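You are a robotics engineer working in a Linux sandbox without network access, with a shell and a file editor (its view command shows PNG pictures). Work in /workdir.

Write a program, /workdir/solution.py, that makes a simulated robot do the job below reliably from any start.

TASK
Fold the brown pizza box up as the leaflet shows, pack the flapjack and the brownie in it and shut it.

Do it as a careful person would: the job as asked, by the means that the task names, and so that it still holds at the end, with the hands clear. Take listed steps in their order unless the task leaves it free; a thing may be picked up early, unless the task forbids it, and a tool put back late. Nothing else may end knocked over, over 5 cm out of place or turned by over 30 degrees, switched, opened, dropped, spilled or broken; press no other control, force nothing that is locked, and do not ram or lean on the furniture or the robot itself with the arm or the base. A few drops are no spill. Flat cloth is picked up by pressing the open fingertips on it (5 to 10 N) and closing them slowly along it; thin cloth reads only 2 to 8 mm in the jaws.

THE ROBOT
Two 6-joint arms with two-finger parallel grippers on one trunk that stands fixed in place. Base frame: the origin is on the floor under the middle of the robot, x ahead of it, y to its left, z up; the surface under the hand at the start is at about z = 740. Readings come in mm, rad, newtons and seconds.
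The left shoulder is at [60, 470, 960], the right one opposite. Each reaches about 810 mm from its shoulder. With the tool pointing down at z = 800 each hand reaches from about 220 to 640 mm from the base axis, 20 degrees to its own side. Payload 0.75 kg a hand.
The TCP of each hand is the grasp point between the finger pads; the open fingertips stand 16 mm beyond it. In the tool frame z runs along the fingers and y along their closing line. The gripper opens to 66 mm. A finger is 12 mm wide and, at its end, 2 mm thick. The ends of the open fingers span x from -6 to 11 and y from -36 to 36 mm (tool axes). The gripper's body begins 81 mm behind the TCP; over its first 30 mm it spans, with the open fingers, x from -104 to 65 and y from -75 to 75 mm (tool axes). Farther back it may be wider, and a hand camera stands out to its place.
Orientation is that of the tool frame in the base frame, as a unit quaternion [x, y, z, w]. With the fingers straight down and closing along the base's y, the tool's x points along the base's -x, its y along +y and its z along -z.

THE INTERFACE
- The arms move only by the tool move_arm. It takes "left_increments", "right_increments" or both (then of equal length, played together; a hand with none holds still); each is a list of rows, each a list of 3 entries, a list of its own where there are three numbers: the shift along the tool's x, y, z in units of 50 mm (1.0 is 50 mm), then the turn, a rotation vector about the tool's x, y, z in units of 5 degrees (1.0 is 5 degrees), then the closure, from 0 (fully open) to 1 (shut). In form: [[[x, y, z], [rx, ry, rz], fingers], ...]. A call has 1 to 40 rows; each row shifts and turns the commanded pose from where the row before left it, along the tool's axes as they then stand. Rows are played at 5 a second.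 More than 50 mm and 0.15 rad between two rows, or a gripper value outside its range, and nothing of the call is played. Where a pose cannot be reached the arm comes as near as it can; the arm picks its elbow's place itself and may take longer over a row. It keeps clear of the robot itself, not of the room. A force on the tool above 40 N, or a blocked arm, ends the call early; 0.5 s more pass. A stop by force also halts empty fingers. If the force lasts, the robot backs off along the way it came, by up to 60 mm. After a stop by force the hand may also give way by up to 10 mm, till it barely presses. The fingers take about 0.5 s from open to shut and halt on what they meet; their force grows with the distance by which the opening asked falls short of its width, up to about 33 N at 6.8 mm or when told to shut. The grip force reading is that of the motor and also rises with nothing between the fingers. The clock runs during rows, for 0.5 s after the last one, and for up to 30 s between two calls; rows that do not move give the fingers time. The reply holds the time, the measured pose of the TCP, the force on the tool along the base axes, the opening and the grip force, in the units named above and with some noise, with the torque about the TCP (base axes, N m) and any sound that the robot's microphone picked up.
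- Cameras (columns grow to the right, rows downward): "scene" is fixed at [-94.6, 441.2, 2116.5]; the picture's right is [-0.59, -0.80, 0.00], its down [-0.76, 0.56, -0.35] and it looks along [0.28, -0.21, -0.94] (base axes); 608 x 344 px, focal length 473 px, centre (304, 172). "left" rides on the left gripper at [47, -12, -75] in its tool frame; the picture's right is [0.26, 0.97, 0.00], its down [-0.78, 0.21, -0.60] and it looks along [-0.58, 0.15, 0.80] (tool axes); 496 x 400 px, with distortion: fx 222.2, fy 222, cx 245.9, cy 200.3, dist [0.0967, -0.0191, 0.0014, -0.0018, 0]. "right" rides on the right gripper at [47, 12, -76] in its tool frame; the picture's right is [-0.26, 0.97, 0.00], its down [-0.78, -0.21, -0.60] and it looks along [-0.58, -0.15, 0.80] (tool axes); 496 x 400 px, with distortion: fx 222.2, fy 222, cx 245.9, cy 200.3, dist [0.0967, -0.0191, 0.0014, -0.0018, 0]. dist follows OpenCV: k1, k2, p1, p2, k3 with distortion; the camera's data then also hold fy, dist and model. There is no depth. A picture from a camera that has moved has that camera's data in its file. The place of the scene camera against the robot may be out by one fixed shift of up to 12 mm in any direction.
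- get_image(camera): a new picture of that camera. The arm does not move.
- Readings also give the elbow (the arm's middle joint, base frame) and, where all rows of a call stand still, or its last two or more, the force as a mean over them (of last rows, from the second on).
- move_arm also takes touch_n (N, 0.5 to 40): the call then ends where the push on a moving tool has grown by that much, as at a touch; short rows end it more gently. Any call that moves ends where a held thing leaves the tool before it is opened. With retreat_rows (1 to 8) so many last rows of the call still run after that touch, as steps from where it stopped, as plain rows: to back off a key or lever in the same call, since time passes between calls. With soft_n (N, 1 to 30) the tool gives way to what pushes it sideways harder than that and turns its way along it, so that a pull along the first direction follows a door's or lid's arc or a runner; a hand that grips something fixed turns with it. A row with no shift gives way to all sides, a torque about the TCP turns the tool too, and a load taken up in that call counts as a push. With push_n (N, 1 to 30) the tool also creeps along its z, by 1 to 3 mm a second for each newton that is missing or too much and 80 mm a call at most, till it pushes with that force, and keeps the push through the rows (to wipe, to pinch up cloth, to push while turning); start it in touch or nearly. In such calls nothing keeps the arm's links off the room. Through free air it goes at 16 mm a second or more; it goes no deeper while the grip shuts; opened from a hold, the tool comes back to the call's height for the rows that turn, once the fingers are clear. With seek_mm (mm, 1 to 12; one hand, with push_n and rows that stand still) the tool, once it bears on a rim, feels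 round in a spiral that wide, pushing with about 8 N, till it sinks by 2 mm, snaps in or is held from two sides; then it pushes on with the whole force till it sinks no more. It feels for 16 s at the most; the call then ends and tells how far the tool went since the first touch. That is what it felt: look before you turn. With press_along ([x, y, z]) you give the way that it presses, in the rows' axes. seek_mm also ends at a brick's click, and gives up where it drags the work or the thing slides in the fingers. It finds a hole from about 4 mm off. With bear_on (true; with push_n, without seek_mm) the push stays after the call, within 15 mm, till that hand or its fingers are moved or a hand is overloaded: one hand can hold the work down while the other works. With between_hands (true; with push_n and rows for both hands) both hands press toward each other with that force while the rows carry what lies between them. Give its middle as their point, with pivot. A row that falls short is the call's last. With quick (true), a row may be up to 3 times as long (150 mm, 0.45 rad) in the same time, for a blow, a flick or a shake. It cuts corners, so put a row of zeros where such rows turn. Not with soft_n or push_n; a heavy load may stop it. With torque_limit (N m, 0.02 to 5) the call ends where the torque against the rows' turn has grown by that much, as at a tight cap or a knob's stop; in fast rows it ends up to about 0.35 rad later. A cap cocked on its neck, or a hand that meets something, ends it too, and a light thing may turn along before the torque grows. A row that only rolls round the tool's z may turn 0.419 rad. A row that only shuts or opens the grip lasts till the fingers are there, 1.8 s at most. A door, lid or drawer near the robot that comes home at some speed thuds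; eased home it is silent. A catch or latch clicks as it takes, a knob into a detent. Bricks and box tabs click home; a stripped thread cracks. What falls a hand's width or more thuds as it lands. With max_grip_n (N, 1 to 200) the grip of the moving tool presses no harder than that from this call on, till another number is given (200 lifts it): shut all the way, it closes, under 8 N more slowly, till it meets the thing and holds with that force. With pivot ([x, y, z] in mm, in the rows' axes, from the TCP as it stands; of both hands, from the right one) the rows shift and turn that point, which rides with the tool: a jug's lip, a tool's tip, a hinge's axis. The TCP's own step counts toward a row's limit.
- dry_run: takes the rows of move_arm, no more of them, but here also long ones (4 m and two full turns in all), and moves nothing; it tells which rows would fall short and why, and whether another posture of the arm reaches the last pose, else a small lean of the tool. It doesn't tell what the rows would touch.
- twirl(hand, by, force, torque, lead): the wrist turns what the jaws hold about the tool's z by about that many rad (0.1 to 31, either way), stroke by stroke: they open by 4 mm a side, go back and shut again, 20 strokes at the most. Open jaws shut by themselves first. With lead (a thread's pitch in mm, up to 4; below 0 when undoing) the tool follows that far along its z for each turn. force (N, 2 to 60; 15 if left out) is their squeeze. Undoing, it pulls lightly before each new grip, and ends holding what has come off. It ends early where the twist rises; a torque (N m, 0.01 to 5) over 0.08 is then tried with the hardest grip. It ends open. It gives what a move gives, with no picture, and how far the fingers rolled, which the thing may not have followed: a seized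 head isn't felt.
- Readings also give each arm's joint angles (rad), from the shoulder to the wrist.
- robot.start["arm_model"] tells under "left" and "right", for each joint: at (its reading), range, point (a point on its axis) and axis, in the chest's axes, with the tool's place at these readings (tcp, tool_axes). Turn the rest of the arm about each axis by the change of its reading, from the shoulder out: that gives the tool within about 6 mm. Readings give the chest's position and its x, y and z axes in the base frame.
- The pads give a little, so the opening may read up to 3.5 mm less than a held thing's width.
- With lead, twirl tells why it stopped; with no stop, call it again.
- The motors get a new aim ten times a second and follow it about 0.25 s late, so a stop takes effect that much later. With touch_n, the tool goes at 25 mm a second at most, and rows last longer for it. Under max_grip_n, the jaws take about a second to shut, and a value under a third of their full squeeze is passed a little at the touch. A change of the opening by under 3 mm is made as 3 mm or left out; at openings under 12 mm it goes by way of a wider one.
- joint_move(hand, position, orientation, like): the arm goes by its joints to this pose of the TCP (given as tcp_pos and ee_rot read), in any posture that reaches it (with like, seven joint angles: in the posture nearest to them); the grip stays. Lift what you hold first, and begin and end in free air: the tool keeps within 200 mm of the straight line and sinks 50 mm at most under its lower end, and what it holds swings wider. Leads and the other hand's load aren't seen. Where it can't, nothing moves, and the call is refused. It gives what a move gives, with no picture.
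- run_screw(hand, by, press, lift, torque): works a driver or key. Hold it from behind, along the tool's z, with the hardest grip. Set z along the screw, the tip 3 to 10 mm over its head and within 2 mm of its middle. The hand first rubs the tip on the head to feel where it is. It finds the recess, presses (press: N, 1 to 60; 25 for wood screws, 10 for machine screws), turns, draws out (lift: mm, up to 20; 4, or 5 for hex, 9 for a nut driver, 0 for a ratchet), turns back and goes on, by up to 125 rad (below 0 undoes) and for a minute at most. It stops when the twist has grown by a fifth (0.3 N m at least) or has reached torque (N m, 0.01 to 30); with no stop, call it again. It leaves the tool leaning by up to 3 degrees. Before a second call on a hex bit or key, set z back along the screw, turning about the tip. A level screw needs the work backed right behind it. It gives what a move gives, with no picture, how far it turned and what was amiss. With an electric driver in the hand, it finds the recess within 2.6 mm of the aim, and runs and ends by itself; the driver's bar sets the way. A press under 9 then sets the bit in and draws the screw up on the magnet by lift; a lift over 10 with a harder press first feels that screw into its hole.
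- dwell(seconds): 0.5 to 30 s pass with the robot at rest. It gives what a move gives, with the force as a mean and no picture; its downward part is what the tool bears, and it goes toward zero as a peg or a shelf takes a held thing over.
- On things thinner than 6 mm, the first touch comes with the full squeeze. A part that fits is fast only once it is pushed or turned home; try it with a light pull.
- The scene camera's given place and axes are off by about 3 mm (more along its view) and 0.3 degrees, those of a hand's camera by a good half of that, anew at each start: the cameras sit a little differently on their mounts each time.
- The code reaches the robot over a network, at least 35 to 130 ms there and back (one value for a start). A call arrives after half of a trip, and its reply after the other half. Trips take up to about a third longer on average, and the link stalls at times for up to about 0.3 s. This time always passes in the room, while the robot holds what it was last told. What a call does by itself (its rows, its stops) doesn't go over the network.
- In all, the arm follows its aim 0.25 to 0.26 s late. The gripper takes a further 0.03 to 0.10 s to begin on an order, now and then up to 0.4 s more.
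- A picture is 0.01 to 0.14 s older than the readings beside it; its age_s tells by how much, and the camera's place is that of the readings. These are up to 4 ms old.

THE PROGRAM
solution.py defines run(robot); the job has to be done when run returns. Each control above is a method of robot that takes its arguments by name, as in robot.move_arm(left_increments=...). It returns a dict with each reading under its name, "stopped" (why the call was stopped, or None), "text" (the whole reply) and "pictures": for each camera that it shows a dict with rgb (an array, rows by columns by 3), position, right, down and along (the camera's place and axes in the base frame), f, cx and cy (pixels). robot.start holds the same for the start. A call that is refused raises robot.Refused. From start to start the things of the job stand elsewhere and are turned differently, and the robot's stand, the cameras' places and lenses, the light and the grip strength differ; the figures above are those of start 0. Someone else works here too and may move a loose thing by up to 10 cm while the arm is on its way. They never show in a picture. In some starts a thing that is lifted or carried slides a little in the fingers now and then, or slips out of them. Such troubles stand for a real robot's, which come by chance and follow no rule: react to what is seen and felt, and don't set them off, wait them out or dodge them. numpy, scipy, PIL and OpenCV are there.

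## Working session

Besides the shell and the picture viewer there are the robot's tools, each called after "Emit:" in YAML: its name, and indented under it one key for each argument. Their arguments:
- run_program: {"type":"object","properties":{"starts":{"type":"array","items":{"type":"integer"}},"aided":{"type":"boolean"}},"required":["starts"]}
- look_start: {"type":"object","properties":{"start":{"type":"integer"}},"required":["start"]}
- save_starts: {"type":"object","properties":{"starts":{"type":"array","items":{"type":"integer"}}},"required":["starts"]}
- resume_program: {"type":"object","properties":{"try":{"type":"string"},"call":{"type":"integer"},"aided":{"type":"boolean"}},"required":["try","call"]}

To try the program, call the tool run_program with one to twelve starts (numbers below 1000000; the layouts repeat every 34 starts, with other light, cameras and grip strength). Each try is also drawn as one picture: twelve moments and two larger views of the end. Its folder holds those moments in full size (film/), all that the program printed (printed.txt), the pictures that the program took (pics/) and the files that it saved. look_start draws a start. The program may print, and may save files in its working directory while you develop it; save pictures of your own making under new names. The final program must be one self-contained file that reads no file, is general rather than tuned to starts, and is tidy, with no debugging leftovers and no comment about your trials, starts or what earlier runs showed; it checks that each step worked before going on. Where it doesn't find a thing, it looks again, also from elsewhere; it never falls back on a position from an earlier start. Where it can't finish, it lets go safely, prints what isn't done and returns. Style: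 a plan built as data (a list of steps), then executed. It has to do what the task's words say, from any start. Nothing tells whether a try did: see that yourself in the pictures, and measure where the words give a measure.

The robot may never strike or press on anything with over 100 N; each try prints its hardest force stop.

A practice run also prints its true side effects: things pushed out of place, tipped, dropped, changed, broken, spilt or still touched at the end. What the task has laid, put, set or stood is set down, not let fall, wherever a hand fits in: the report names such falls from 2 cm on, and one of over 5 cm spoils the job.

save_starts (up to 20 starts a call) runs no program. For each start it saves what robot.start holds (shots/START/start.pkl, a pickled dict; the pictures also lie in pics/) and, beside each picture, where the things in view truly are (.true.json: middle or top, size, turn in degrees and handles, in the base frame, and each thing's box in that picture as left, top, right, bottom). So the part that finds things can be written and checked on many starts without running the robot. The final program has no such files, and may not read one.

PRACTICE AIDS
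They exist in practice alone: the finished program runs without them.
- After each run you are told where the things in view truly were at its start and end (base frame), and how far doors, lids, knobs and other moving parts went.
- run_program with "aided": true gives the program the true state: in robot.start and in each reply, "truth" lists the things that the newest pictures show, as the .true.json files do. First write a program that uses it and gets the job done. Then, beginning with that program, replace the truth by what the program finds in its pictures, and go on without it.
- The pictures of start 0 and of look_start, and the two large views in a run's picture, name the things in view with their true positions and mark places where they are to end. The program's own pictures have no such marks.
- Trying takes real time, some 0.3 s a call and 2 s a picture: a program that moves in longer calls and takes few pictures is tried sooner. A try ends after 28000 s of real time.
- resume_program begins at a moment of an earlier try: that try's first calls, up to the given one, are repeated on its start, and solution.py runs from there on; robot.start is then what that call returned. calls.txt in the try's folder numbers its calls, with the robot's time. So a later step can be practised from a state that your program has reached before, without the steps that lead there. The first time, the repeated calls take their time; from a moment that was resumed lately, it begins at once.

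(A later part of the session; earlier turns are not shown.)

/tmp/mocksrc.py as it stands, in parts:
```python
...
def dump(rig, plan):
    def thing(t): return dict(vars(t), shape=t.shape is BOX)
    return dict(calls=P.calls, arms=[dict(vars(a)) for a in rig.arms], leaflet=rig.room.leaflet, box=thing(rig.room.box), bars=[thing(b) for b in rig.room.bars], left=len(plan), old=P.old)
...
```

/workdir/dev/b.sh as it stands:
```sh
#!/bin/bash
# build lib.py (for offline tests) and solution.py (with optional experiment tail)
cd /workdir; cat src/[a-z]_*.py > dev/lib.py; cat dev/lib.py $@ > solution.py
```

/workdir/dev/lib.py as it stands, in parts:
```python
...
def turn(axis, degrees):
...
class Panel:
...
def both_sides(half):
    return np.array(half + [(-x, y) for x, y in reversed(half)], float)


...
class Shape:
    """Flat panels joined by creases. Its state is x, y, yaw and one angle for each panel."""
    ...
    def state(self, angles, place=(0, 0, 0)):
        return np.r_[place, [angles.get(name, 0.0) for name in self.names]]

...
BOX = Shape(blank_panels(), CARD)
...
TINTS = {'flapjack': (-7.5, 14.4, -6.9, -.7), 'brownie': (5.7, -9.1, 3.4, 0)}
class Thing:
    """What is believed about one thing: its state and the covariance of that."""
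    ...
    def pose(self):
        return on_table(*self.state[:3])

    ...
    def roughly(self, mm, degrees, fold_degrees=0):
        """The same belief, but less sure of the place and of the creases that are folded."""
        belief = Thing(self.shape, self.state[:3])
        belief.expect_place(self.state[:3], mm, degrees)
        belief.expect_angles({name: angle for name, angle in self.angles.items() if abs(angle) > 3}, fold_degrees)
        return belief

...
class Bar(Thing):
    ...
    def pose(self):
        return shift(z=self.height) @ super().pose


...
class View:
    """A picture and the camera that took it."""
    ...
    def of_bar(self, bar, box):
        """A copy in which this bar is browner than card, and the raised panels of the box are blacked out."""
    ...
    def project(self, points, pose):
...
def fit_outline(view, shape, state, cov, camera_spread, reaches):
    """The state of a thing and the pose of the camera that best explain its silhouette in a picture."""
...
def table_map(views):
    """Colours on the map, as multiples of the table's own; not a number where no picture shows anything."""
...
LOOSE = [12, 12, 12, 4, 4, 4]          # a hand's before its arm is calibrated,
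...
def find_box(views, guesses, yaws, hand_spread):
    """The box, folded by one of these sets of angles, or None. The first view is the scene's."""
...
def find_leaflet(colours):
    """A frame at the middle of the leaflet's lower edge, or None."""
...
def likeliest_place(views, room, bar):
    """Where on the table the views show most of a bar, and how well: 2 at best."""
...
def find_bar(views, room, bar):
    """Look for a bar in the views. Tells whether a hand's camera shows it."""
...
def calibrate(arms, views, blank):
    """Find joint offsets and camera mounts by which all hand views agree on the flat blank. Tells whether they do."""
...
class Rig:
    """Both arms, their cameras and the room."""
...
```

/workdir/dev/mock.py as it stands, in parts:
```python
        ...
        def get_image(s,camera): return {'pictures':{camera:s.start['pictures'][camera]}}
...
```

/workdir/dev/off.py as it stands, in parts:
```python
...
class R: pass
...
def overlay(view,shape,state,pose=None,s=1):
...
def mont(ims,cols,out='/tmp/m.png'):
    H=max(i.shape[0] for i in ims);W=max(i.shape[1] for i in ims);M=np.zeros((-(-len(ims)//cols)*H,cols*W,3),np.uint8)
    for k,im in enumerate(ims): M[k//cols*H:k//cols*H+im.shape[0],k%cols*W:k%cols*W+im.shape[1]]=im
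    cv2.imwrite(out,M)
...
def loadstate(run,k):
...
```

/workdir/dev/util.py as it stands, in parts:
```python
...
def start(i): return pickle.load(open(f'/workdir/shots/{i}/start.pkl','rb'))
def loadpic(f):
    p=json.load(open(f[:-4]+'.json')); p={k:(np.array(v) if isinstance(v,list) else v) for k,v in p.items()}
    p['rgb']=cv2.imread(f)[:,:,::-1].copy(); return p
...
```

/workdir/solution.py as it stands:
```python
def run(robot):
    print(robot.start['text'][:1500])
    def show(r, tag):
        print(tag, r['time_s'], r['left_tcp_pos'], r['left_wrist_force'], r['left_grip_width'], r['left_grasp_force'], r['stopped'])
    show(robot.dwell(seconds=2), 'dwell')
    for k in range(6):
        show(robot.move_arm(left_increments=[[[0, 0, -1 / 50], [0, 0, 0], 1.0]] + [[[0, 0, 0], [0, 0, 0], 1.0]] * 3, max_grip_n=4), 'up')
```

```bash
cd /workdir && cat src/f_roles.py; sed -n 36,48p runs/084_start130/calls.txt; sed -n 36,48p runs/084_start136/calls.txt; cat runs/084_start130/printed.txt runs/084_start136/printed.txt
```

```text
# ---------------------------------------------------------------- sharing a step out between the hands

ENOUGH = 25.0                          # room to spare beyond this counts no more
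UP = np.array([0, 0, 1.])


@dataclass
class Role:
    """One manner in which a hand can do its part of a step: named beats, each a list of waypoints."""
    beats: dict                        # in the box's frame
    cost: float = 0
    pick: tuple = ()                   # poses in the base frame by which the hand first takes a bar


class Part:
    """All roles for one part of a step in which the hand keeps clear of the box."""

    def __init__(self, roles, course, touched):
        roles = list(roles)
        ways = [list(itertools.chain(*role.beats.values())) for role in roles]
        poses = np.array([[way.pose for way in row] for row in ways])
        loads = np.array([[way.load for way in row] for row in ways], float)
        beats = [beat for beat, own in roles[0].beats.items() for _ in own]
        self.keys = [0]                # the waypoints at which it is checked that nothing is in the way
        for k in range(1, len(beats)):
            if beats[k] not in beats[k + 1:] or norm(to_vector(inv(poses[0, self.keys[-1]]) @ poses[0, k])) > 30:
                self.keys.append(k)
        self.beats = [beats[k] for k in self.keys]
        self.presses = (loads[0, self.keys, 2] < 0) & (poses[0, self.keys, 2, 3] < 15)
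        balls = placed(poses[:, self.keys], np.array([hand_balls(ways[0][k].gap) for k in self.keys]))
        room = np.minimum(apart(balls, raised_balls(course, touched)).min((1, 2)) + (6 if touched else -3),
                          (balls @ [0, 0, 1, -1])[..., UPPER_HAND].min((1, 2)))
        poses[..., :3, 3] += loads / STIFFNESS
        fit = room > 0
        self.roles = list(itertools.compress(roles, fit))
        self.poses, self.loads, self.balls = poses[fit], loads[fit], balls[fit]
        self.room, self.costs = np.minimum(2 * room[fit], ENOUGH), np.array([role.cost for role in self.roles])

    def fitness(self, arm, room, pose):
        """For each role, its key postures and how much the arm has to spare in it with the box at that pose."""
        poses = pose @ self.poses
        q, slack = arm.solve(poses)
        supported = room.support(apply(pose, self.balls[:, self.presses, 0, :3])).min(1, initial=np.inf) - 12
        levers = poses[..., :3, 3] - arm.shoulder
        swerve = GIVE[0] * abs(np.cross(levers, self.loads @ pose[:3, :3].T)[..., 2]).max(1) / 1000
        strength = 1 / (1 + (swerve / MOST_GIVE) ** 8)         # an arm is weak across the way that it reaches
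        spare = np.min([slack.min(1), self.room, supported], 0)
        spare = np.minimum(spare, 4 + (spare - 4) * strength)
        spare[abs(np.diff(q, axis=1)).max((1, 2)) > 120] = -1
        able = spare > 0
        if able.any():
            near = room.clearance(placed(pose, self.balls[able].reshape(-1, 4))).reshape(able.sum(), -1)
            spare[able] = np.minimum(spare[able], near.min(1))
        return q[:, self.keys], spare

    def moments(self, other, order):
        """Pairs of own and other keys: the one hand moves while the other stands where it last stopped."""
        own, theirs = ([order.index(beat) for beat in part.beats] for part in (self, other))
        return ([(i, np.searchsorted(theirs, t) - 1) for i, t in enumerate(own) if theirs[0] < t < theirs[-1]]
                + [(np.searchsorted(own, t) - 1, j) for j, t in enumerate(theirs) if own[0] < t < own[-1]])


@dataclass
class Cast:
    """Which arm takes the leading role, and the roles of the other arm."""
    spare: float
    arm: Arm
    roles: list


class Casting:
    """Finds the best cast of a step for any place of the box."""

    def __init__(self, rig, step, angles, now=True):
        self.rig = rig
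        leading, *helping = step.parts(angles)
        course = [angles | change for change in step.course]
        self.lead = Part(leading, course, step.touched)
        self.helps = [Part(roles, course[:min(stages, default=None)], touched) for roles, touched, *stages in helping]
        self.moments = [self.lead.moments(part, step.order) for part in self.helps]
        self.between = [np.min([[apart(part.balls[:, j], balls[i]).min(1) for balls in self.lead.balls]
                                for i, j in moments], 0) - 10 for part, moments in zip(self.helps, self.moments)]
        low = self.lead.balls.reshape(-1, 4)
        self.floor = np.vstack([low[low[:, 2] - low[:, 3] < BAR.thickness + 4], floor_balls(course)])
        self.raised = thinned(raised_balls(course), 16)
        picks = np.array([role.pick * now for role in self.lead.roles]).reshape(len(self.lead.roles), -1, 4, 4)
        self.picking = placed(picks, hand_balls(OPEN)).reshape(len(picks), -1, 4)
        room = rig.room.clearance(self.picking).min(1, initial=ENOUGH)
        self.reach = {arm: np.minimum(arm.solve(picks)[1].min(1, initial=ENOUGH), room) for arm in rig.arms}

    def best(self, place):
        pose, room, best = on_table(*place), self.rig.room, Cast(0, None, [])
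        for arm in self.rig.arms:
            q, spare = self.lead.fitness(arm, room, pose)
            spare = np.minimum(spare, self.reach[arm]) - self.lead.costs
            if spare.max() <= best.spare:
                continue
            helps = [part.fitness(self.rig.other(arm), room, pose) for part in self.helps]
            for k in np.argsort(-spare)[:8]:
                if spare[k] <= best.spare:
                    break
                chosen = [self.partner(n, arm, k, q[k], *fit, best.spare) for n, fit in enumerate(helps)]
                picking = 2 * apart(self.picking[k], placed(pose, self.raised)).min(initial=ENOUGH)
                total = min([spare[k], picking] + [score for score, _ in chosen])
                if total > best.spare:
                    best = Cast(total, arm, [self.lead.roles[k]] + [role for _, role in chosen])
        return best

    def partner(self, n, arm, k, lead_q, q, spare, least):
        """The role for a helping part that goes best with the leading role k, and its score."""
        part, other, best = self.helps[n], self.rig.other(arm), (least, None)
        own, theirs = np.array(self.moments[n]).T
        bound = np.minimum(spare, self.between[n][k]) - part.costs
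        tries = [j for j in np.argsort(-bound)[:12] if bound[j] > least]
        if tries:
            lead = arm.balls(lead_q[own], OPEN)
            for j, balls in zip(tries, other.balls(q[tries][:, theirs], 0)):
                if bound[j] > best[0]:
                    near = min(min(apart(a[ARM], b).min(), apart(b[ARM], a).min()) for a, b in zip(lead, balls))
                    best = max(best, (min(bound[j], near - 15), part.roles[j]), key=lambda pair: pair[0])
        return best


def raised_balls(course, without=()):
    """Balls along the panels that stand up at some time, in the box's frame."""
    balls = np.vstack([BOX.balls(BOX.state(angles), without) for angles in course]) - [0, 0, TABLE, 0]
    return np.vstack([balls[balls[:, 2] > 12], [0, 0, -1e3, 0]])


def floor_balls(course):
    """Balls along the panels that come as low as a bar's top at some time, in the box's frame."""
    balls = np.vstack([BOX.balls(BOX.state(angles)) for angles in course]) - [0, 0, TABLE, 0]
    return balls[balls[:, 2] < BAR.thickness + 8]


class Hand:
    """An arm at work in a role."""

    def __init__(self, rig, arm, role):
        self.rig, self.arm, self.role = rig, arm, role
        self.frame = rig.room.box.pose

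    def come(self, beat, look=True):
        """Go to where the beat begins and take a fresh look at the box from there."""
        box, first = self.rig.room.box, self.role.beats[beat][0]
        self.rig.travel_to(self.arm, box.pose @ first.pose, first.gap)
        if look:
            self.rig.confirm(self.arm, box)
        self.frame = box.pose

    def play(self, beat, braced_by=None):
        self.follow(self.role.beats[beat], braced_by)

    def follow(self, ways, braced_by=None):
        """A hand that holds the box meanwhile leans against the push."""
        aims = {hand.arm: [] for hand in (self, braced_by) if hand}
        for way in ways:
            own = self.arm.aims([way.within(self.frame)])
            aims[self.arm] += own
            if braced_by:
                holder, against = braced_by.arm, -.7 * self.arm.load[:2]
                aims[holder] += holder.brace(np.r_[against / max(1, norm(against) / 12), holder.load[2]], len(own))
        self.rig.play(aims)

    @property
    def lag(self):
        """From where the fingers were meant to be to where they are, in the box's axes."""
        return self.frame[:3, :3].T @ (self.arm.tip - self.arm.forward(self.arm.goal))[:3, 3]

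    def feel(self, beat, direction, braced_by=None):
        """Play a beat that ends against something, and shift the role to where that was met."""
        self.play(beat, braced_by)
        off = self.lag @ direction
        self.frame = self.frame @ shift(*off * direction)
        return off

    def hold_down(self, force, look=True):
        """Press on the box till the arm's own reading shows about that force."""
        self.come('hold', look)
        self.feel('hold', UP)
        way = self.role.beats['hold'][-1]
        for _ in range(3):
            missing = force - self.arm.force[2]
            if abs(missing) > 2:
                way = replace(way, load=way.load - .7 * missing * UP, rest=2)
                self.follow([way])
36 126.0 s move_arm
37 126.1 s get_image
38 127.6 s move_arm
39 131.0 s move_arm
40 132.8 s move_arm
41 135.3 s move_arm
42 136.7 s move_arm
43 138.9 s move_arm
44 142.3 s move_arm
45 144.8 s move_arm
46 144.9 s get_image
47 147.3 s move_arm
48 147.5 s get_image
36 132.2 s move_arm
37 132.3 s get_image
38 133.7 s move_arm
39 136.9 s move_arm
40 138.7 s move_arm
41 146.8 s move_arm
42 148.2 s move_arm
43 150.4 s move_arm
44 151.2 s move_arm
45 154.8 s move_arm
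46 157.1 s move_arm
47 157.2 s get_image
48 159.4 s move_arm
fold up the right wall: stopped in row 6 (left hand): the held thing left the tool; the commanded pose is now the measured one
fold up the right wall: the brownie was not found
fold up the right wall: the brownie was not found
fold up the right wall: the brownie was not found
fold up the right wall: the brownie was not found
fold up the right wall: the brownie was not found
Given up: could not fold up the right wall. Not done: fold up the right wall; fold up the left wall; fold in the right front ear; fold in the left front ear; fold in the right back ear; fold in the left back ear; fold up the front wall; roll the inner wall over and lock it; fold up the right wing; fold up the left wing; fold up the flap; raise the lid; pack the flapjack; pack the brownie; shut the lid
fold up the right wall: stopped in row 36 (left hand): the held thing left the tool; the commanded pose is now the measured one
fold up the right wall: the flapjack was not found
fold up the right wall: the flapjack was not found
fold up the right wall: the flapjack was not found
fold up the right wall: the flapjack was not found
fold up the right wall: the flapjack was not found
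Given up: could not fold up the right wall. Not done: fold up the right wall; fold up the left wall; fold in the right front ear; fold in the left front ear; fold in the right back ear; fold in the left back ear; fold up the front wall; roll the inner wall over and lock it; fold up the right wing; fold up the left wing; fold up the flap; raise the lid; pack the flapjack; pack the brownie; shut the lid
```

Emit:
save_starts:
  starts: [130,136]

```text
shots/130: start.pkl, pics/000_scene.true.json, pics/000_right.true.json, pics/000_left.true.json
shots/136: start.pkl, pics/000_scene.true.json, pics/000_right.true.json, pics/000_left.true.json
```

```bash
cd /workdir && dev/b.sh && cat dev/util.py | head -40; ls runs/084_start130/pics/*.png | xargs -n1 basename | tr '\n' ' ' | cut -c1-1200; echo; ls runs/084_start136/pics/*.png | xargs -n1 basename | tr '\n' ' ' | cut -c1-1200
```

```text
import json,glob,pickle,numpy as np,cv2
def truth(i):
    T={}
    for f in glob.glob(f'/workdir/shots/{i}/pics/*.true.json'):
        for t in json.load(open(f))['things']: T[t['name']]=t
    return T
def start(i): return pickle.load(open(f'/workdir/shots/{i}/start.pkl','rb'))
def loadpic(f):
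    p=json.load(open(f[:-4]+'.json')); p={k:(np.array(v) if isinstance(v,list) else v) for k,v in p.items()}
    p['rgb']=cv2.imread(f)[:,:,::-1].copy(); return p
def proj(p,X):
    d=np.asarray(X,float)-p['position']
    x=d@p['right'];y=d@p['down'];z=d@p['along']
    x=x/z;y=y/z
    if 'dist' in p:
        k1,k2,p1,p2,k3=p['dist'];r2=x*x+y*y;q=1+k1*r2+k2*r2*r2
        x,y=x*q+2*p1*x*y+p2*(r2+2*x*x),y*q+p1*(r2+2*y*y)+2*p2*x*y
    return np.stack([x*p['f']+p['cx'],y*p.get('fy',p['f'])+p['cy']],-1)
def boxpose(i):
    T=truth(i);b=T['brown pizza box'];return np.array(b['centre'][:2]),np.radians(b['yaw'])
000_left.png 000_right.png 000_scene.png 004_scene.png 006_left.png 009_left.png 011_left.png 014_left.png 018_left.png 020_left.png 024_right.png 027_right.png 029_right.png 032_right.png 036_right.png 039_right.png 047_left.png 049_left.png 060_left.png 062_scene.png 064_right.png 068_left.png 072_left.png 075_right.png 079_left.png 083_left.png 086_left.png 089_scene.png 091_right.png 095_left.png 098_left.png 102_right.png 105_left.png 109_left.png 112_left.png 114_scene.png 116_right.png 119_left.png 123_left.png 126_right.png 129_left.png 133_left.png 137_left.png 139_scene.png 141_right.png 144_left.png 148_left.png 151_right.png 154_left.png 158_left.png 161_left.png 163_scene.png 165_right.png 168_left.png 172_left.png 175_right.png 178_left.png 181_left.png 185_left.png 

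000_left.png 000_right.png 000_scene.png 004_scene.png 006_left.png 009_left.png 011_left.png 014_left.png 019_left.png 021_left.png 025_right.png 028_right.png 030_right.png 033_right.png 037_right.png 040_right.png 048_left.png 050_left.png 063_left.png 065_scene.png 067_left.png 070_left.png 074_left.png 078_right.png 081_left.png 085_left.png 088_left.png 091_scene.png 093_left.png 096_left.png 100_left.png 103_right.png 107_left.png 110_left.png 114_left.png 116_scene.png 118_left.png 121_left.png 125_left.png 128_right.png 131_left.png 135_left.png 138_left.png 140_scene.png 142_left.png 145_left.png 148_left.png 152_right.png 155_left.png 159_left.png 162_left.png 164_scene.png 166_left.png 169_left.png 172_left.png 176_right.png 179_left.png 182_left.png 186_left.png 
```

```bash
cd /workdir && cat > dev/recal.py <<'E'
"""recal.py RUNDIR START: rebuild the calibration of a final-build run from its pictures -> RUNDIR/rig.pkl"""
from off import *
def files(d): return sorted(glob.glob(d+'/pics/*.png'),key=lambda f:int(f.split('/')[-1].split('_')[0]))
def view(f,rig): return View(util.loadpic(f),{a.name:a for a in rig.arms}.get(f[:-4].split('_')[-1]))
def recal(d,i):
    r=R();r.start=util.start(i);rig=Rig(r);fs=files(d);room=rig.room
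    first=[view(f'{d}/pics/000_{n}.png',rig) for n in ('scene','left','right')]
    scene=view(fs[3],rig)
    room.box=find_box([scene]+first,[{}],np.arange(-180,180,6.),LOOSE)
    views=[view(f,rig) for f in fs[4:16]]
    print(calibrate(rig.arms,views,room.box));room.leaflet=find_leaflet(table_map([scene]+views))
    for n in TINTS:
        b=Bar(n);print(find_bar([scene]+views,room,b),b.state);room.bars.append(b)
    def thing(t): return dict(vars(t),shape=t.shape is BOX)
    pickle.dump(dict(calls=0,arms=[dict(vars(a)) for a in rig.arms],leaflet=room.leaflet,box=thing(room.box),bars=[thing(b) for b in room.bars],left=15,old={}),open(d+'/state0.pkl','wb'))
if __name__=='__main__': recal(sys.argv[1],int(sys.argv[2]))
E
./py dev/recal.py runs/084_start130 130; ./py dev/recal.py runs/084_start136 136
```

```text
True
True [ 256.4 -177.7  -92.2    0. ]
True [428.9 -99.    9.4   0. ]
True
True [478.9 -72.6  43.    0. ]
True [ 377.1 -198.6   25.7    0. ]
```

```bash
cd /workdir && cat > /tmp/a.py <<'E'
from recal import *
EDGE=Shape({'bar': Panel(both_sides([(8, -62.5), (8, 62.5)]))}, 52.0)
ims=[]
for run,k,tp in (('084_start130',1,(481,-161,153)),('084_start136',0,(420,525,-166))):
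    rig,plan=loadstate(run,0);bar=rig.room.bars[k]
    for f in files('runs/'+run)[:27]:
        n=int(f.split('/')[-1][:3])
        if n<58: continue
        v=view(f,rig);p=v.project(np.array([[tp[0],tp[1],766.]]),v.pose)[0]
        if not(20<p[0]<v.rgb.shape[1]-20 and 20<p[1]<v.rgb.shape[0]-20): continue
        vb=v.of_bar(bar,rig.room.box)
        out=[]
        for sh,yaw in ((EDGE,tp[2]),(EDGE,tp[2]+90)):
            b=Thing(sh,(tp[0],tp[1],yaw)).roughly(8,6);fit=fit_outline(vb,sh,b.state,b.cov,TIGHT,NARROW);out.append((fit.hits,fit))
        fit=max(out,key=lambda o:o[0])[1]
        d=v.pose[:3,3]-[tp[0],tp[1],766]
        print(run,n,'cam',inv(turn('z',fit.state[2]))[:3,:3]@d,'fit',fit.state[:3],fit.hits,fit.due,'flat:',*likeliest_place([v],rig.room,bar))
        im=overlay(vb,EDGE,fit.state,fit.camera,4);x,y=(p*4).astype(int);im=cv2.copyMakeBorder(im,200,200,200,200,0)[y:y+400,x:x+400];cv2.putText(im,str(n),(5,20),0,.7,(0,255,255),2);ims.append(im)
mont(ims,4)
E
./py /tmp/a.py
```

```text
084_start130 62 cam [1039.3 -745.1 1142.2] fit [ 481. -161.  153.] 0 48 flat: [np.float64(852.0), np.float64(928.0), np.float64(-90.0)] 0.6671442
084_start130 64 cam [ 58.3 -76.6 354.1] fit [ 481. -161.  153.] 0 50 flat: [np.float64(488.0), np.float64(-172.0), np.float64(12.0)] 0.8742823
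084_start130 75 cam [ 34.3  78.9 357.5] fit [ 481.6 -161.3  154.6] 0 42 flat: [np.float64(484.0), np.float64(-164.0), np.float64(12.0)] 0.75754637
084_start136 65 cam [ 244.  -485.7  649. ] fit [ 423.6  522.5 -166.6] 35 56 flat: [np.float64(432.0), np.float64(524.0), np.float64(12.0)] 0.82796323
084_start136 67 cam [  3.1 -42.2 354.3] fit [ 410.5  531.9 -165.7] 32 35 flat: [np.float64(416.0), np.float64(536.0), np.float64(12.0)] 0.81249475
084_start136 70 cam [186.8 429.2 357.2] fit [ 420.  525. -166.] 0 0 flat: [np.float64(176.0), np.float64(-340.0), np.float64(-90.0)] 0.52508277
084_start136 74 cam [133.  184.4 355.8] fit [ 407.4  531.5 -165.6] 15 20 flat: [np.float64(400.0), np.float64(556.0), np.float64(12.0)] 0.63078254
084_start136 81 cam [ 74.3 -61.5 355.7] fit [ 410.8  532.5 -165.5] 36 38 flat: [np.float64(420.0), np.float64(540.0), np.float64(24.0)] 0.76963246
```

View /tmp/m.png

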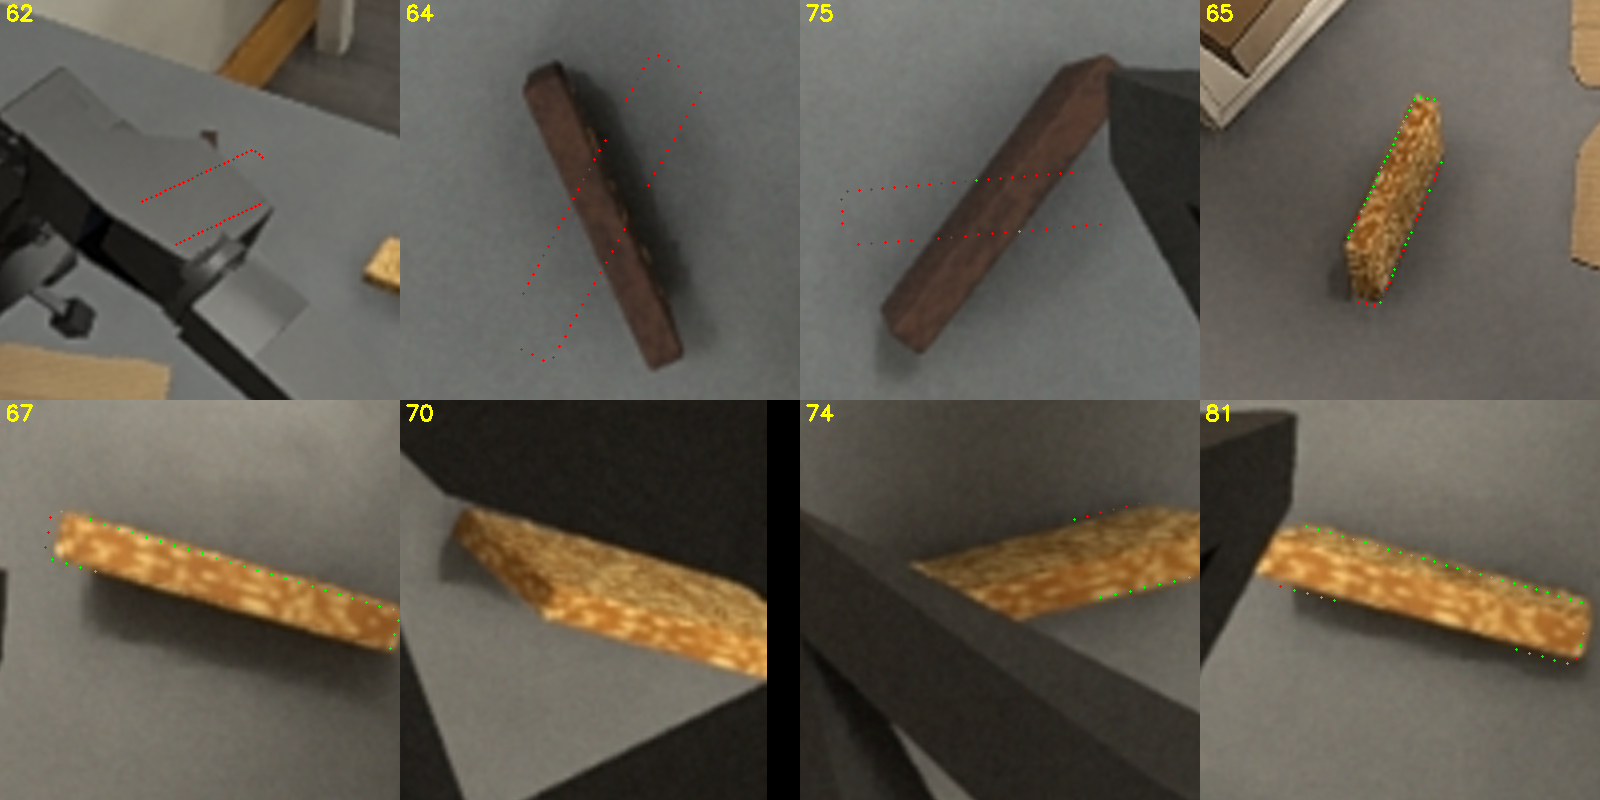

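```bash
cd /workdir && cat > solution.py <<'E'
import numpy as np
from scipy.spatial.transform import Rotation
def run(robot):
    s = robot.start
    print(s['text'][:330]); print(np.round(Rotation.from_quat(s['left_ee_rot']).as_matrix(), 2))
    r = robot.get_image(camera='left')
    print([t for t in r['truth'] if t['name'] in ('flapjack', 'brownie')])
E
```

```text
(no output)
```

Emit:
resume_program:
  try: "084_start130"
  call: 41
  aided: true

```text
start 130: the program ran to its end; ended at 135 s after 1 calls; force stops 0; side effects: bake brownie was dropped, not set down; brownie was let fall 10 cm into its place; picture: runs/087_start130/film.png
truly, at the start (base frame, mm): brown pizza box middle [430.0, 242.0, 741.0], turned 18.0 degrees; flapjack middle [257.0, -177.0, 748.0], turned -92.0 degrees; brown pizza box inside top [429.0, 244.0, 743.0], turned 18.0 degrees; brownie middle [427.0, -96.0, 748.0], turned -170.0 degrees; brown pizza box left side middle [320.0, 206.0, 741.0], turned to 0.0 degrees (shut 90.0, open 0.0); brown pizza box left front ear middle [358.0, 94.0, 741.0], turned to -0.0 degrees (shut 90.0, open 0.0); brown pizza box front wall middle [468.0, 128.0, 741.0], turned to -0.0 degrees (shut 90.0, open 0.0); brown pizza box wall top middle [478.0, 98.0, 741.0], turned to -0.0 degrees (shut 90.0, open 0.0); brown pizza box left back ear middle [283.0, 317.0, 741.0], turned to 0.0 degrees (shut 90.0, open 0.0); brown pizza box back wall middle [391.0, 356.0, 741.0], turned to -0.0 degrees (shut 90.0, open 0.0); brown pizza box inner wall middle [488.0, 68.0, 741.0], turned to -0.0 degrees (shut 90.0, open 0.0); brown pizza box right side middle [539.0, 279.0, 741.0], turned to -0.0 degrees (shut 90.0, open 0.0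); brown pizza box right front ear middle [576.0, 167.0, 741.0], turned to -0.0 degrees (shut 90.0, open 0.0); brown pizza box right back ear middle [501.0, 390.0, 741.0], turned to 0.0 degrees (shut 90.0, open 0.0); brown pizza box left lid wing middle [255.0, 436.0, 741.0], turned to 0.0 degrees (shut 90.0, open 0.0); brown pizza box lid middle [355.0, 466.0, 741.0], turned to 0.0 degrees (shut 90.0, open 0.0)
truly, at the end (base frame, mm): brown pizza box middle [430.0, 242.0, 741.0], turned 18.0 degrees; flapjack middle [257.0, -177.0, 748.0], turned -92.0 degrees; brown pizza box inside top [429.0, 244.0, 743.0], turned 18.0 degrees; brownie middle [481.0, -161.0, 766.0], turned 153.0 degrees; brown pizza box inner wall middle [488.0, 68.0, 741.0], turned to -0.0 degrees (shut 90.0, open 0.0); brown pizza box wall top middle [478.0, 98.0, 741.0], turned to -0.0 degrees (shut 90.0, open 0.0); brown pizza box left front ear middle [358.0, 94.0, 741.0], turned to -0.0 degrees (shut 90.0, open 0.0); brown pizza box front wall middle [468.0, 128.0, 741.0], turned to -0.0 degrees (shut 90.0, open 0.0); brown pizza box right front ear middle [576.0, 167.0, 741.0], turned to -0.0 degrees (shut 90.0, open 0.0); brown pizza box left side middle [320.0, 206.0, 741.0], turned to 0.0 degrees (shut 90.0, open 0.0); brown pizza box right side middle [539.0, 279.0, 741.0], turned to -0.0 degrees (shut 90.0, open 0.0)
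truly, parts that move: brown pizza box left side turns from 90 (shut) to 0 (open) degrees: 0 at the start, 0 to 0 on the way, 0 at the end; brown pizza box left front ear turns from 90 (shut) to 0 (open) degrees: -0 at the start, -0 to -0 on the way, -0 at the end; brown pizza box front wall turns from 90 (shut) to 0 (open) degrees: -0 at the start, -0 to -0 on the way, -0 at the end; brown pizza box wall top turns from 90 (shut) to 0 (open) degrees: -0 at the start, -0 to -0 on the way, -0 at the end; brown pizza box left back ear turns from 90 (shut) to 0 (open) degrees: 0 at the start, 0 to 0 on the way, 0 at the end; brown pizza box back wall turns from 90 (shut) to 0 (open) degrees: -0 at the start, -0 to -0 on the way, -0 at the end; brown pizza box inner wall turns from 90 (shut) to 0 (open) degrees: -0 at the start, -0 to -0 on the way, -0 at the end; brown pizza box right side turns from 90 (shut) to 0 (open) degrees: -0 at the start, -0 to -0 on the way, -0 at the end
time_s: 135.3
left_tcp_pos: [463.0, -60.9, 922.5]
left_ee_rot: [0.593, 0.733, -0.231, 0.241]
left_wrist_force: [1.7, -2.0, 0.7]
left_wrist_torque: [0.03, 0.04, 0.0]
left_grip_width: 29.3
left_grasp_force: 0.1
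left_joint angles: [0.81, 0.843, 0.0, 0.852, 0.483, 0.93, -0.744]
left_elbow: [242.0, 279.0, 1115.0]
right_tcp_pos: [348.
[[-0.18  0.98  0.08]
 [ 0.76  0.19 -0.62]
 [-0.63 -0.05 -0.78]]
[{'name': 'flapjack', 'centre': [257.0, -177.0, 748.0], 'size': [52.0, 125.0, 16.0], 'yaw': -92.0, 'tilt': 0, 'foot_top_z': [740.0, 756.0]}, {'name': 'brownie', 'centre': [481.0, -161.0, 766.0], 'size': [52.0, 125.0, 16.0], 'yaw': 153.0, 'tilt': 90, 'foot_top_z': [740.0, 792.0]}]
```

Emit:
resume_program:
  try: "084_start136"
  call: 41
  aided: true

```text
start 136: the program ran to its end; ended at 147 s after 1 calls; force stops 0; side effects: none; picture: runs/088_start136/film.png
truly, at the start (base frame, mm): brown pizza box middle [312.0, 179.0, 741.0], turned 24.0 degrees; flapjack middle [475.0, -83.0, 748.0], turned 42.0 degrees; brown pizza box inside top [311.0, 180.0, 743.0], turned 24.0 degrees; brownie middle [370.0, -205.0, 748.0], turned -156.0 degrees; brown pizza box right side middle [417.0, 226.0, 741.0], turned to -0.0 degrees (shut 90.0, open 0.0); brown pizza box right back ear middle [368.0, 333.0, 741.0], turned to 0.0 degrees (shut 90.0, open 0.0); brown pizza box back wall middle [262.0, 289.0, 741.0], turned to -0.0 degrees (shut 90.0, open 0.0); brown pizza box left front ear middle [255.0, 24.0, 741.0], turned to -0.0 degrees (shut 90.0, open 0.0); brown pizza box right front ear middle [465.0, 118.0, 741.0], turned to -0.0 degrees (shut 90.0, open 0.0); brown pizza box inner wall middle [387.0, 11.0, 741.0], turned to -0.0 degrees (shut 90.0, open 0.0); brown pizza box front wall middle [361.0, 69.0, 741.0], turned to -0.0 degrees (shut 90.0, open 0.0); brown pizza box wall top middle [374.0, 40.0, 741.0], turned to -0.0 degrees (shut 90.0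, open 0.0); brown pizza box left side middle [206.0, 132.0, 741.0], turned to 0.0 degrees (shut 90.0, open 0.0); brown pizza box right lid wing middle [309.0, 439.0, 741.0], turned to 0.0 degrees (shut 90.0, open 0.0); brown pizza box lid middle [215.0, 394.0, 741.0], turned to 0.0 degrees (shut 90.0, open 0.0); leaflet middle [667.0, 308.0, 873.0], turned -90.0 degrees
truly, at the end (base frame, mm): brown pizza box middle [312.0, 179.0, 741.0], turned 24.0 degrees; flapjack middle [420.0, 525.0, 766.0], turned -166.0 degrees; brown pizza box inside top [311.0, 180.0, 743.0], turned 24.0 degrees; brownie middle [370.0, -205.0, 748.0], turned -156.0 degrees; brown pizza box right lid wing middle [309.0, 439.0, 741.0], turned to 0.0 degrees (shut 90.0, open 0.0); brown pizza box right back ear middle [368.0, 333.0, 741.0], turned to 0.0 degrees (shut 90.0, open 0.0); brown pizza box lid flap middle [170.0, 494.0, 741.0], turned to 0.0 degrees (shut 90.0, open 0.0); brown pizza box lid middle [215.0, 394.0, 741.0], turned to 0.0 degrees (shut 90.0, open 0.0); brown pizza box back wall middle [262.0, 289.0, 741.0], turned to -0.0 degrees (shut 90.0, open 0.0); leaflet middle [667.0, 308.0, 873.0], turned -90.0 degrees; brown pizza box right side middle [417.0, 226.0, 741.0], turned to -0.0 degrees (shut 90.0, open 0.0)
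truly, parts that move: brown pizza box right side turns from 90 (shut) to 0 (open) degrees: -0 at the start, -0 to -0 on the way, -0 at the end; brown pizza box right back ear turns from 90 (shut) to 0 (open) degrees: 0 at the start, 0 to 0 on the way, 0 at the end; brown pizza box back wall turns from 90 (shut) to 0 (open) degrees: -0 at the start, -0 to -0 on the way, -0 at the end; brown pizza box left front ear turns from 90 (shut) to 0 (open) degrees: -0 at the start, -0 to -0 on the way, -0 at the end; brown pizza box right front ear turns from 90 (shut) to 0 (open) degrees: -0 at the start, -0 to -0 on the way, -0 at the end; brown pizza box inner wall turns from 90 (shut) to 0 (open) degrees: -0 at the start, -0 to -0 on the way, -0 at the end; brown pizza box front wall turns from 90 (shut) to 0 (open) degrees: -0 at the start, -0 to -0 on the way, -0 at the end; brown pizza box wall top turns from 90 (shut) to 0 (open) degrees: -0 at the start, -0 to -0 on the way, -0 at the end
time_s: 146.8
left_tcp_pos: [419.6, 564.2, 871.7]
left_ee_rot: [0.45, 0.856, -0.118, 0.224]
left_wrist_force: [0.4, -0.3, 0.7]
left_wrist_torque: [0.0, -0.01, -0.01]
left_grip_width: 32.2
left_grasp_force: 0.1
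left_joint angles: [-0.52, 0.215, 0.0, 2.061, 0.651, 0.932, -1.904]
left_elbow: [166.0, 530.9, 1240.1]
right_tcp_pos: [3
[[-0.49  0.82  0.28]
 [ 0.72  0.57 -0.4 ]
 [-0.49 -0.   -0.87]]
[{'name': 'flapjack', 'centre': [420.0, 525.0, 766.0], 'size': [52.0, 125.0, 16.0], 'yaw': -166.0, 'tilt': 90, 'foot_top_z': [740.0, 792.0]}, {'name': 'brownie', 'centre': [370.0, -205.0, 748.0], 'size': [52.0, 125.0, 16.0], 'yaw': -156.0, 'tilt': 0, 'foot_top_z': [740.0, 756.0]}]
```

```bash
cd /workdir && for d in 069_start38 070_start41 077_start50 077_start52 077_start55 077_start56 077_start59 077_start60 077_start61 078_start81 081_start27; do echo "== $d"; grep -B3 -A1 "STOPPED.*held thing left" runs/$d/log.txt | grep -v "^--" | cut -c1-190 | tail -5; done 2>&1 | cut -c1-200
```

```text
== 069_start38
[299 849s]    held F[ 4. -5. 19.] load[  0.   0. -24.] 
[301 851s]    r confirm err [ 3. -0. -0.] lb:91/88 rf:95/89 lf:92/89 
[302 858s]    r roll lag[-3.  5.  2.] F[-2. -0.  4.] w66 H[-2.  4. -0.] [ 1. -2. 21.] FW=90 WT=98 IW=40
[303 860s]   STOPPED stopped in row 4 (right hand): the held thing left the tool; the commanded pose is now the measured one
[304 861s]    r clasp lag[ 0. -0.  2.] F[-5. -5.  0.] w29  IW=53
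== 070_start41
[301 833s]    held F[-5.  6. 21.] load[  0.   0. -12.] 
[304 836s]    r confirm err [-8. -4. -1.] rb:92/89 lb:93/89 rf:93/88 lf:96/90 
[305 843s]    r roll lag[-2.  7.  2.] F[-3.  1.  6.] w66 H[ 2. -2.  5.] [-2.  7. 23.] rf=90 FW=90 WT=98 IW=37 y=68
[306 846s]   STOPPED stopped in row 4 (right hand): the held thing left the tool; the commanded pose is now the measured one
[307 847s]    r clasp lag[ 3. -2.  2.] F[-2. -2. -0.] w30  WT=96 IW=50 x=432
== 077_start50
[288 857s]    held F[-4.  6. 22.] load[  0.   0. -12.] 
[290 860s]    r confirm err [-5.  0. -0.] rb:92/88 lb:92/89 rf:82/89 FW:49/46 
[291 867s]    r roll lag[-0.  8.  1.] F[-2.  1.  4.] w66 H[ 3. -1.  3.] [-1.  6. 21.] rf=91 FW=90 WT=98 IW=33
[292 869s]   STOPPED stopped in row 4 (right hand): the held thing left the tool; the commanded pose is now the measured one
[293 870s]    r clasp lag[ 1. -4.  1.] F[-3. -2.  2.] w28  IW=50
== 077_start52
[436 1175s]    l confirm [253. 779. -61.] 
[438 1176s]    l confirm [254. 779. -61.] 
[441 1183s]   took w46.9 f3.3 by=776 bz=764 btilt=15
[442 1184s]   STOPPED stopped in row 5 (left hand): the held thing left the tool; the commanded pose is now the measured one
[442 1184s]   TROUBLE in lay_bar: stopped in row 5 (left hand): the held thing left the tool; the commanded pose is now the measured one bx=283 by=773 bz=748 byaw=112 btilt=0
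== 077_start55
[409 1160s]   cast left spare 24 at [380.  92.  14.]
[411 1171s]    l confirm [260. 741.  29.] 
[413 1172s]    l confirm [261. 741.  29.] 
[416 1179s]   STOPPED stopped in row 5 (left hand): the held thing left the tool; the commanded pose is now the measured one
[416 1179s]   TROUBLE in take_bar: stopped in row 5 (left hand): the held thing left the tool; the commanded pose is now the measured one fyaw=-153
== 077_start56
[275 758s]    held F[-4.  7. 20.] load[  0.   0. -12.] 
[278 760s]    r confirm err [2. 5. 0.] rb:91/88 lb:91/88 rf:93/89 lf:93/90 
[279 767s]    r roll lag[-3.  5.  0.] F[-3. -0.  4.] w66 H[0. 2. 2.] [-2.  5. 25.] rf=93 lf=93 FW=90 WT=98 IW=41
[280 769s]   STOPPED stopped in row 4 (right hand): the held thing left the tool; the commanded pose is now the measured one
[281 770s]    r clasp lag[-3. -3. -0.] F[-8. -7.  6.] w29  IW=53 y=-95
== 077_start59
[443 1267s]   cast left spare 24 at [381.  87.  10.]
[445 1278s]    l confirm [257. 802.  59.] 
[447 1280s]    l confirm [257. 802.  59.] 
[450 1286s]   STOPPED stopped in row 5 (left hand): the held thing left the tool; the commanded pose is now the measured one
[450 1286s]   TROUBLE in take_bar: stopped in row 5 (left hand): the held thing left the tool; the commanded pose is now the measured one bx=251 by=799
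== 077_start60
[271 714s]    r confirm err [ 1.  6. -0.] rb:94/88 rf:90/86 lf:96/89 
[272 721s]    r roll lag[-1.  3.  1.] F[-0. -1.  5.] w66 H[-4.  2. -2.] [-2.  1. 20.] rf=90 FW=90 WT=98 IW=47
[273 723s]    r clasp lag[-1.  2.  1.] F[-0. -5.  5.] w30  IW=52
[274 724s]   STOPPED stopped in row 1 (right hand): the held thing left the tool; the commanded pose is now the measured one
[275 726s]    l let go lag[ 1. -0. -2.] F[ 0.  0. -2.] w0  FW=89 WT=96 x=382
== 077_start61
[453 1264s]   cast left spare 25 at [401.  91.  14.]
[456 1279s]    l confirm [201. 922. -60.] 
[458 1280s]    l confirm [202. 923. -60.] 
[461 1288s]   STOPPED stopped in row 5 (left hand): the held thing left the tool; the commanded pose is now the measured one
[461 1288s]   TROUBLE in take_bar: stopped in row 5 (left hand): the held thing left the tool; the commanded pose is now the measured one by=930 byaw=-66
== 078_start81
[456 1373s]    l confirm [203. 901.  84.] 
[458 1375s]    l confirm [205. 901.  84.] 
[461 1383s]   took w45.1 f4.8 by=902 bz=792
[462 1387s]   STOPPED stopped in row 19 (left hand): the held thing left the tool; the commanded pose is now the measured one
[462 1387s]   > heard: thud, thud
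== 081_start27
[317 926s]    r roll lag[-0.  7.  0.] F[-3.  0.  4.] w66 H[ 2. -3.  5.] [ 0.  4. 22.] rf=93 lf=93 FW=90 WT=98 IW=32 x=453
[318 928s]    r clasp lag[ 1. -6.  1.] F[-7. -3.  3.] w30  IW=48
[319 930s]    l let go lag[-2. -1. -1.] F[ 0. -0. -1.] w0  rf=91 lf=92 x=451 y=0
[321 940s]   STOPPED stopped in row 3 (right hand): the held thing left the tool; the commanded pose is now the measured one
[322 941s]    r squeeze lag[ 3. -1.  4.] F[-2. -2.  9.] w25  WT=96 IW=64 y=2
```

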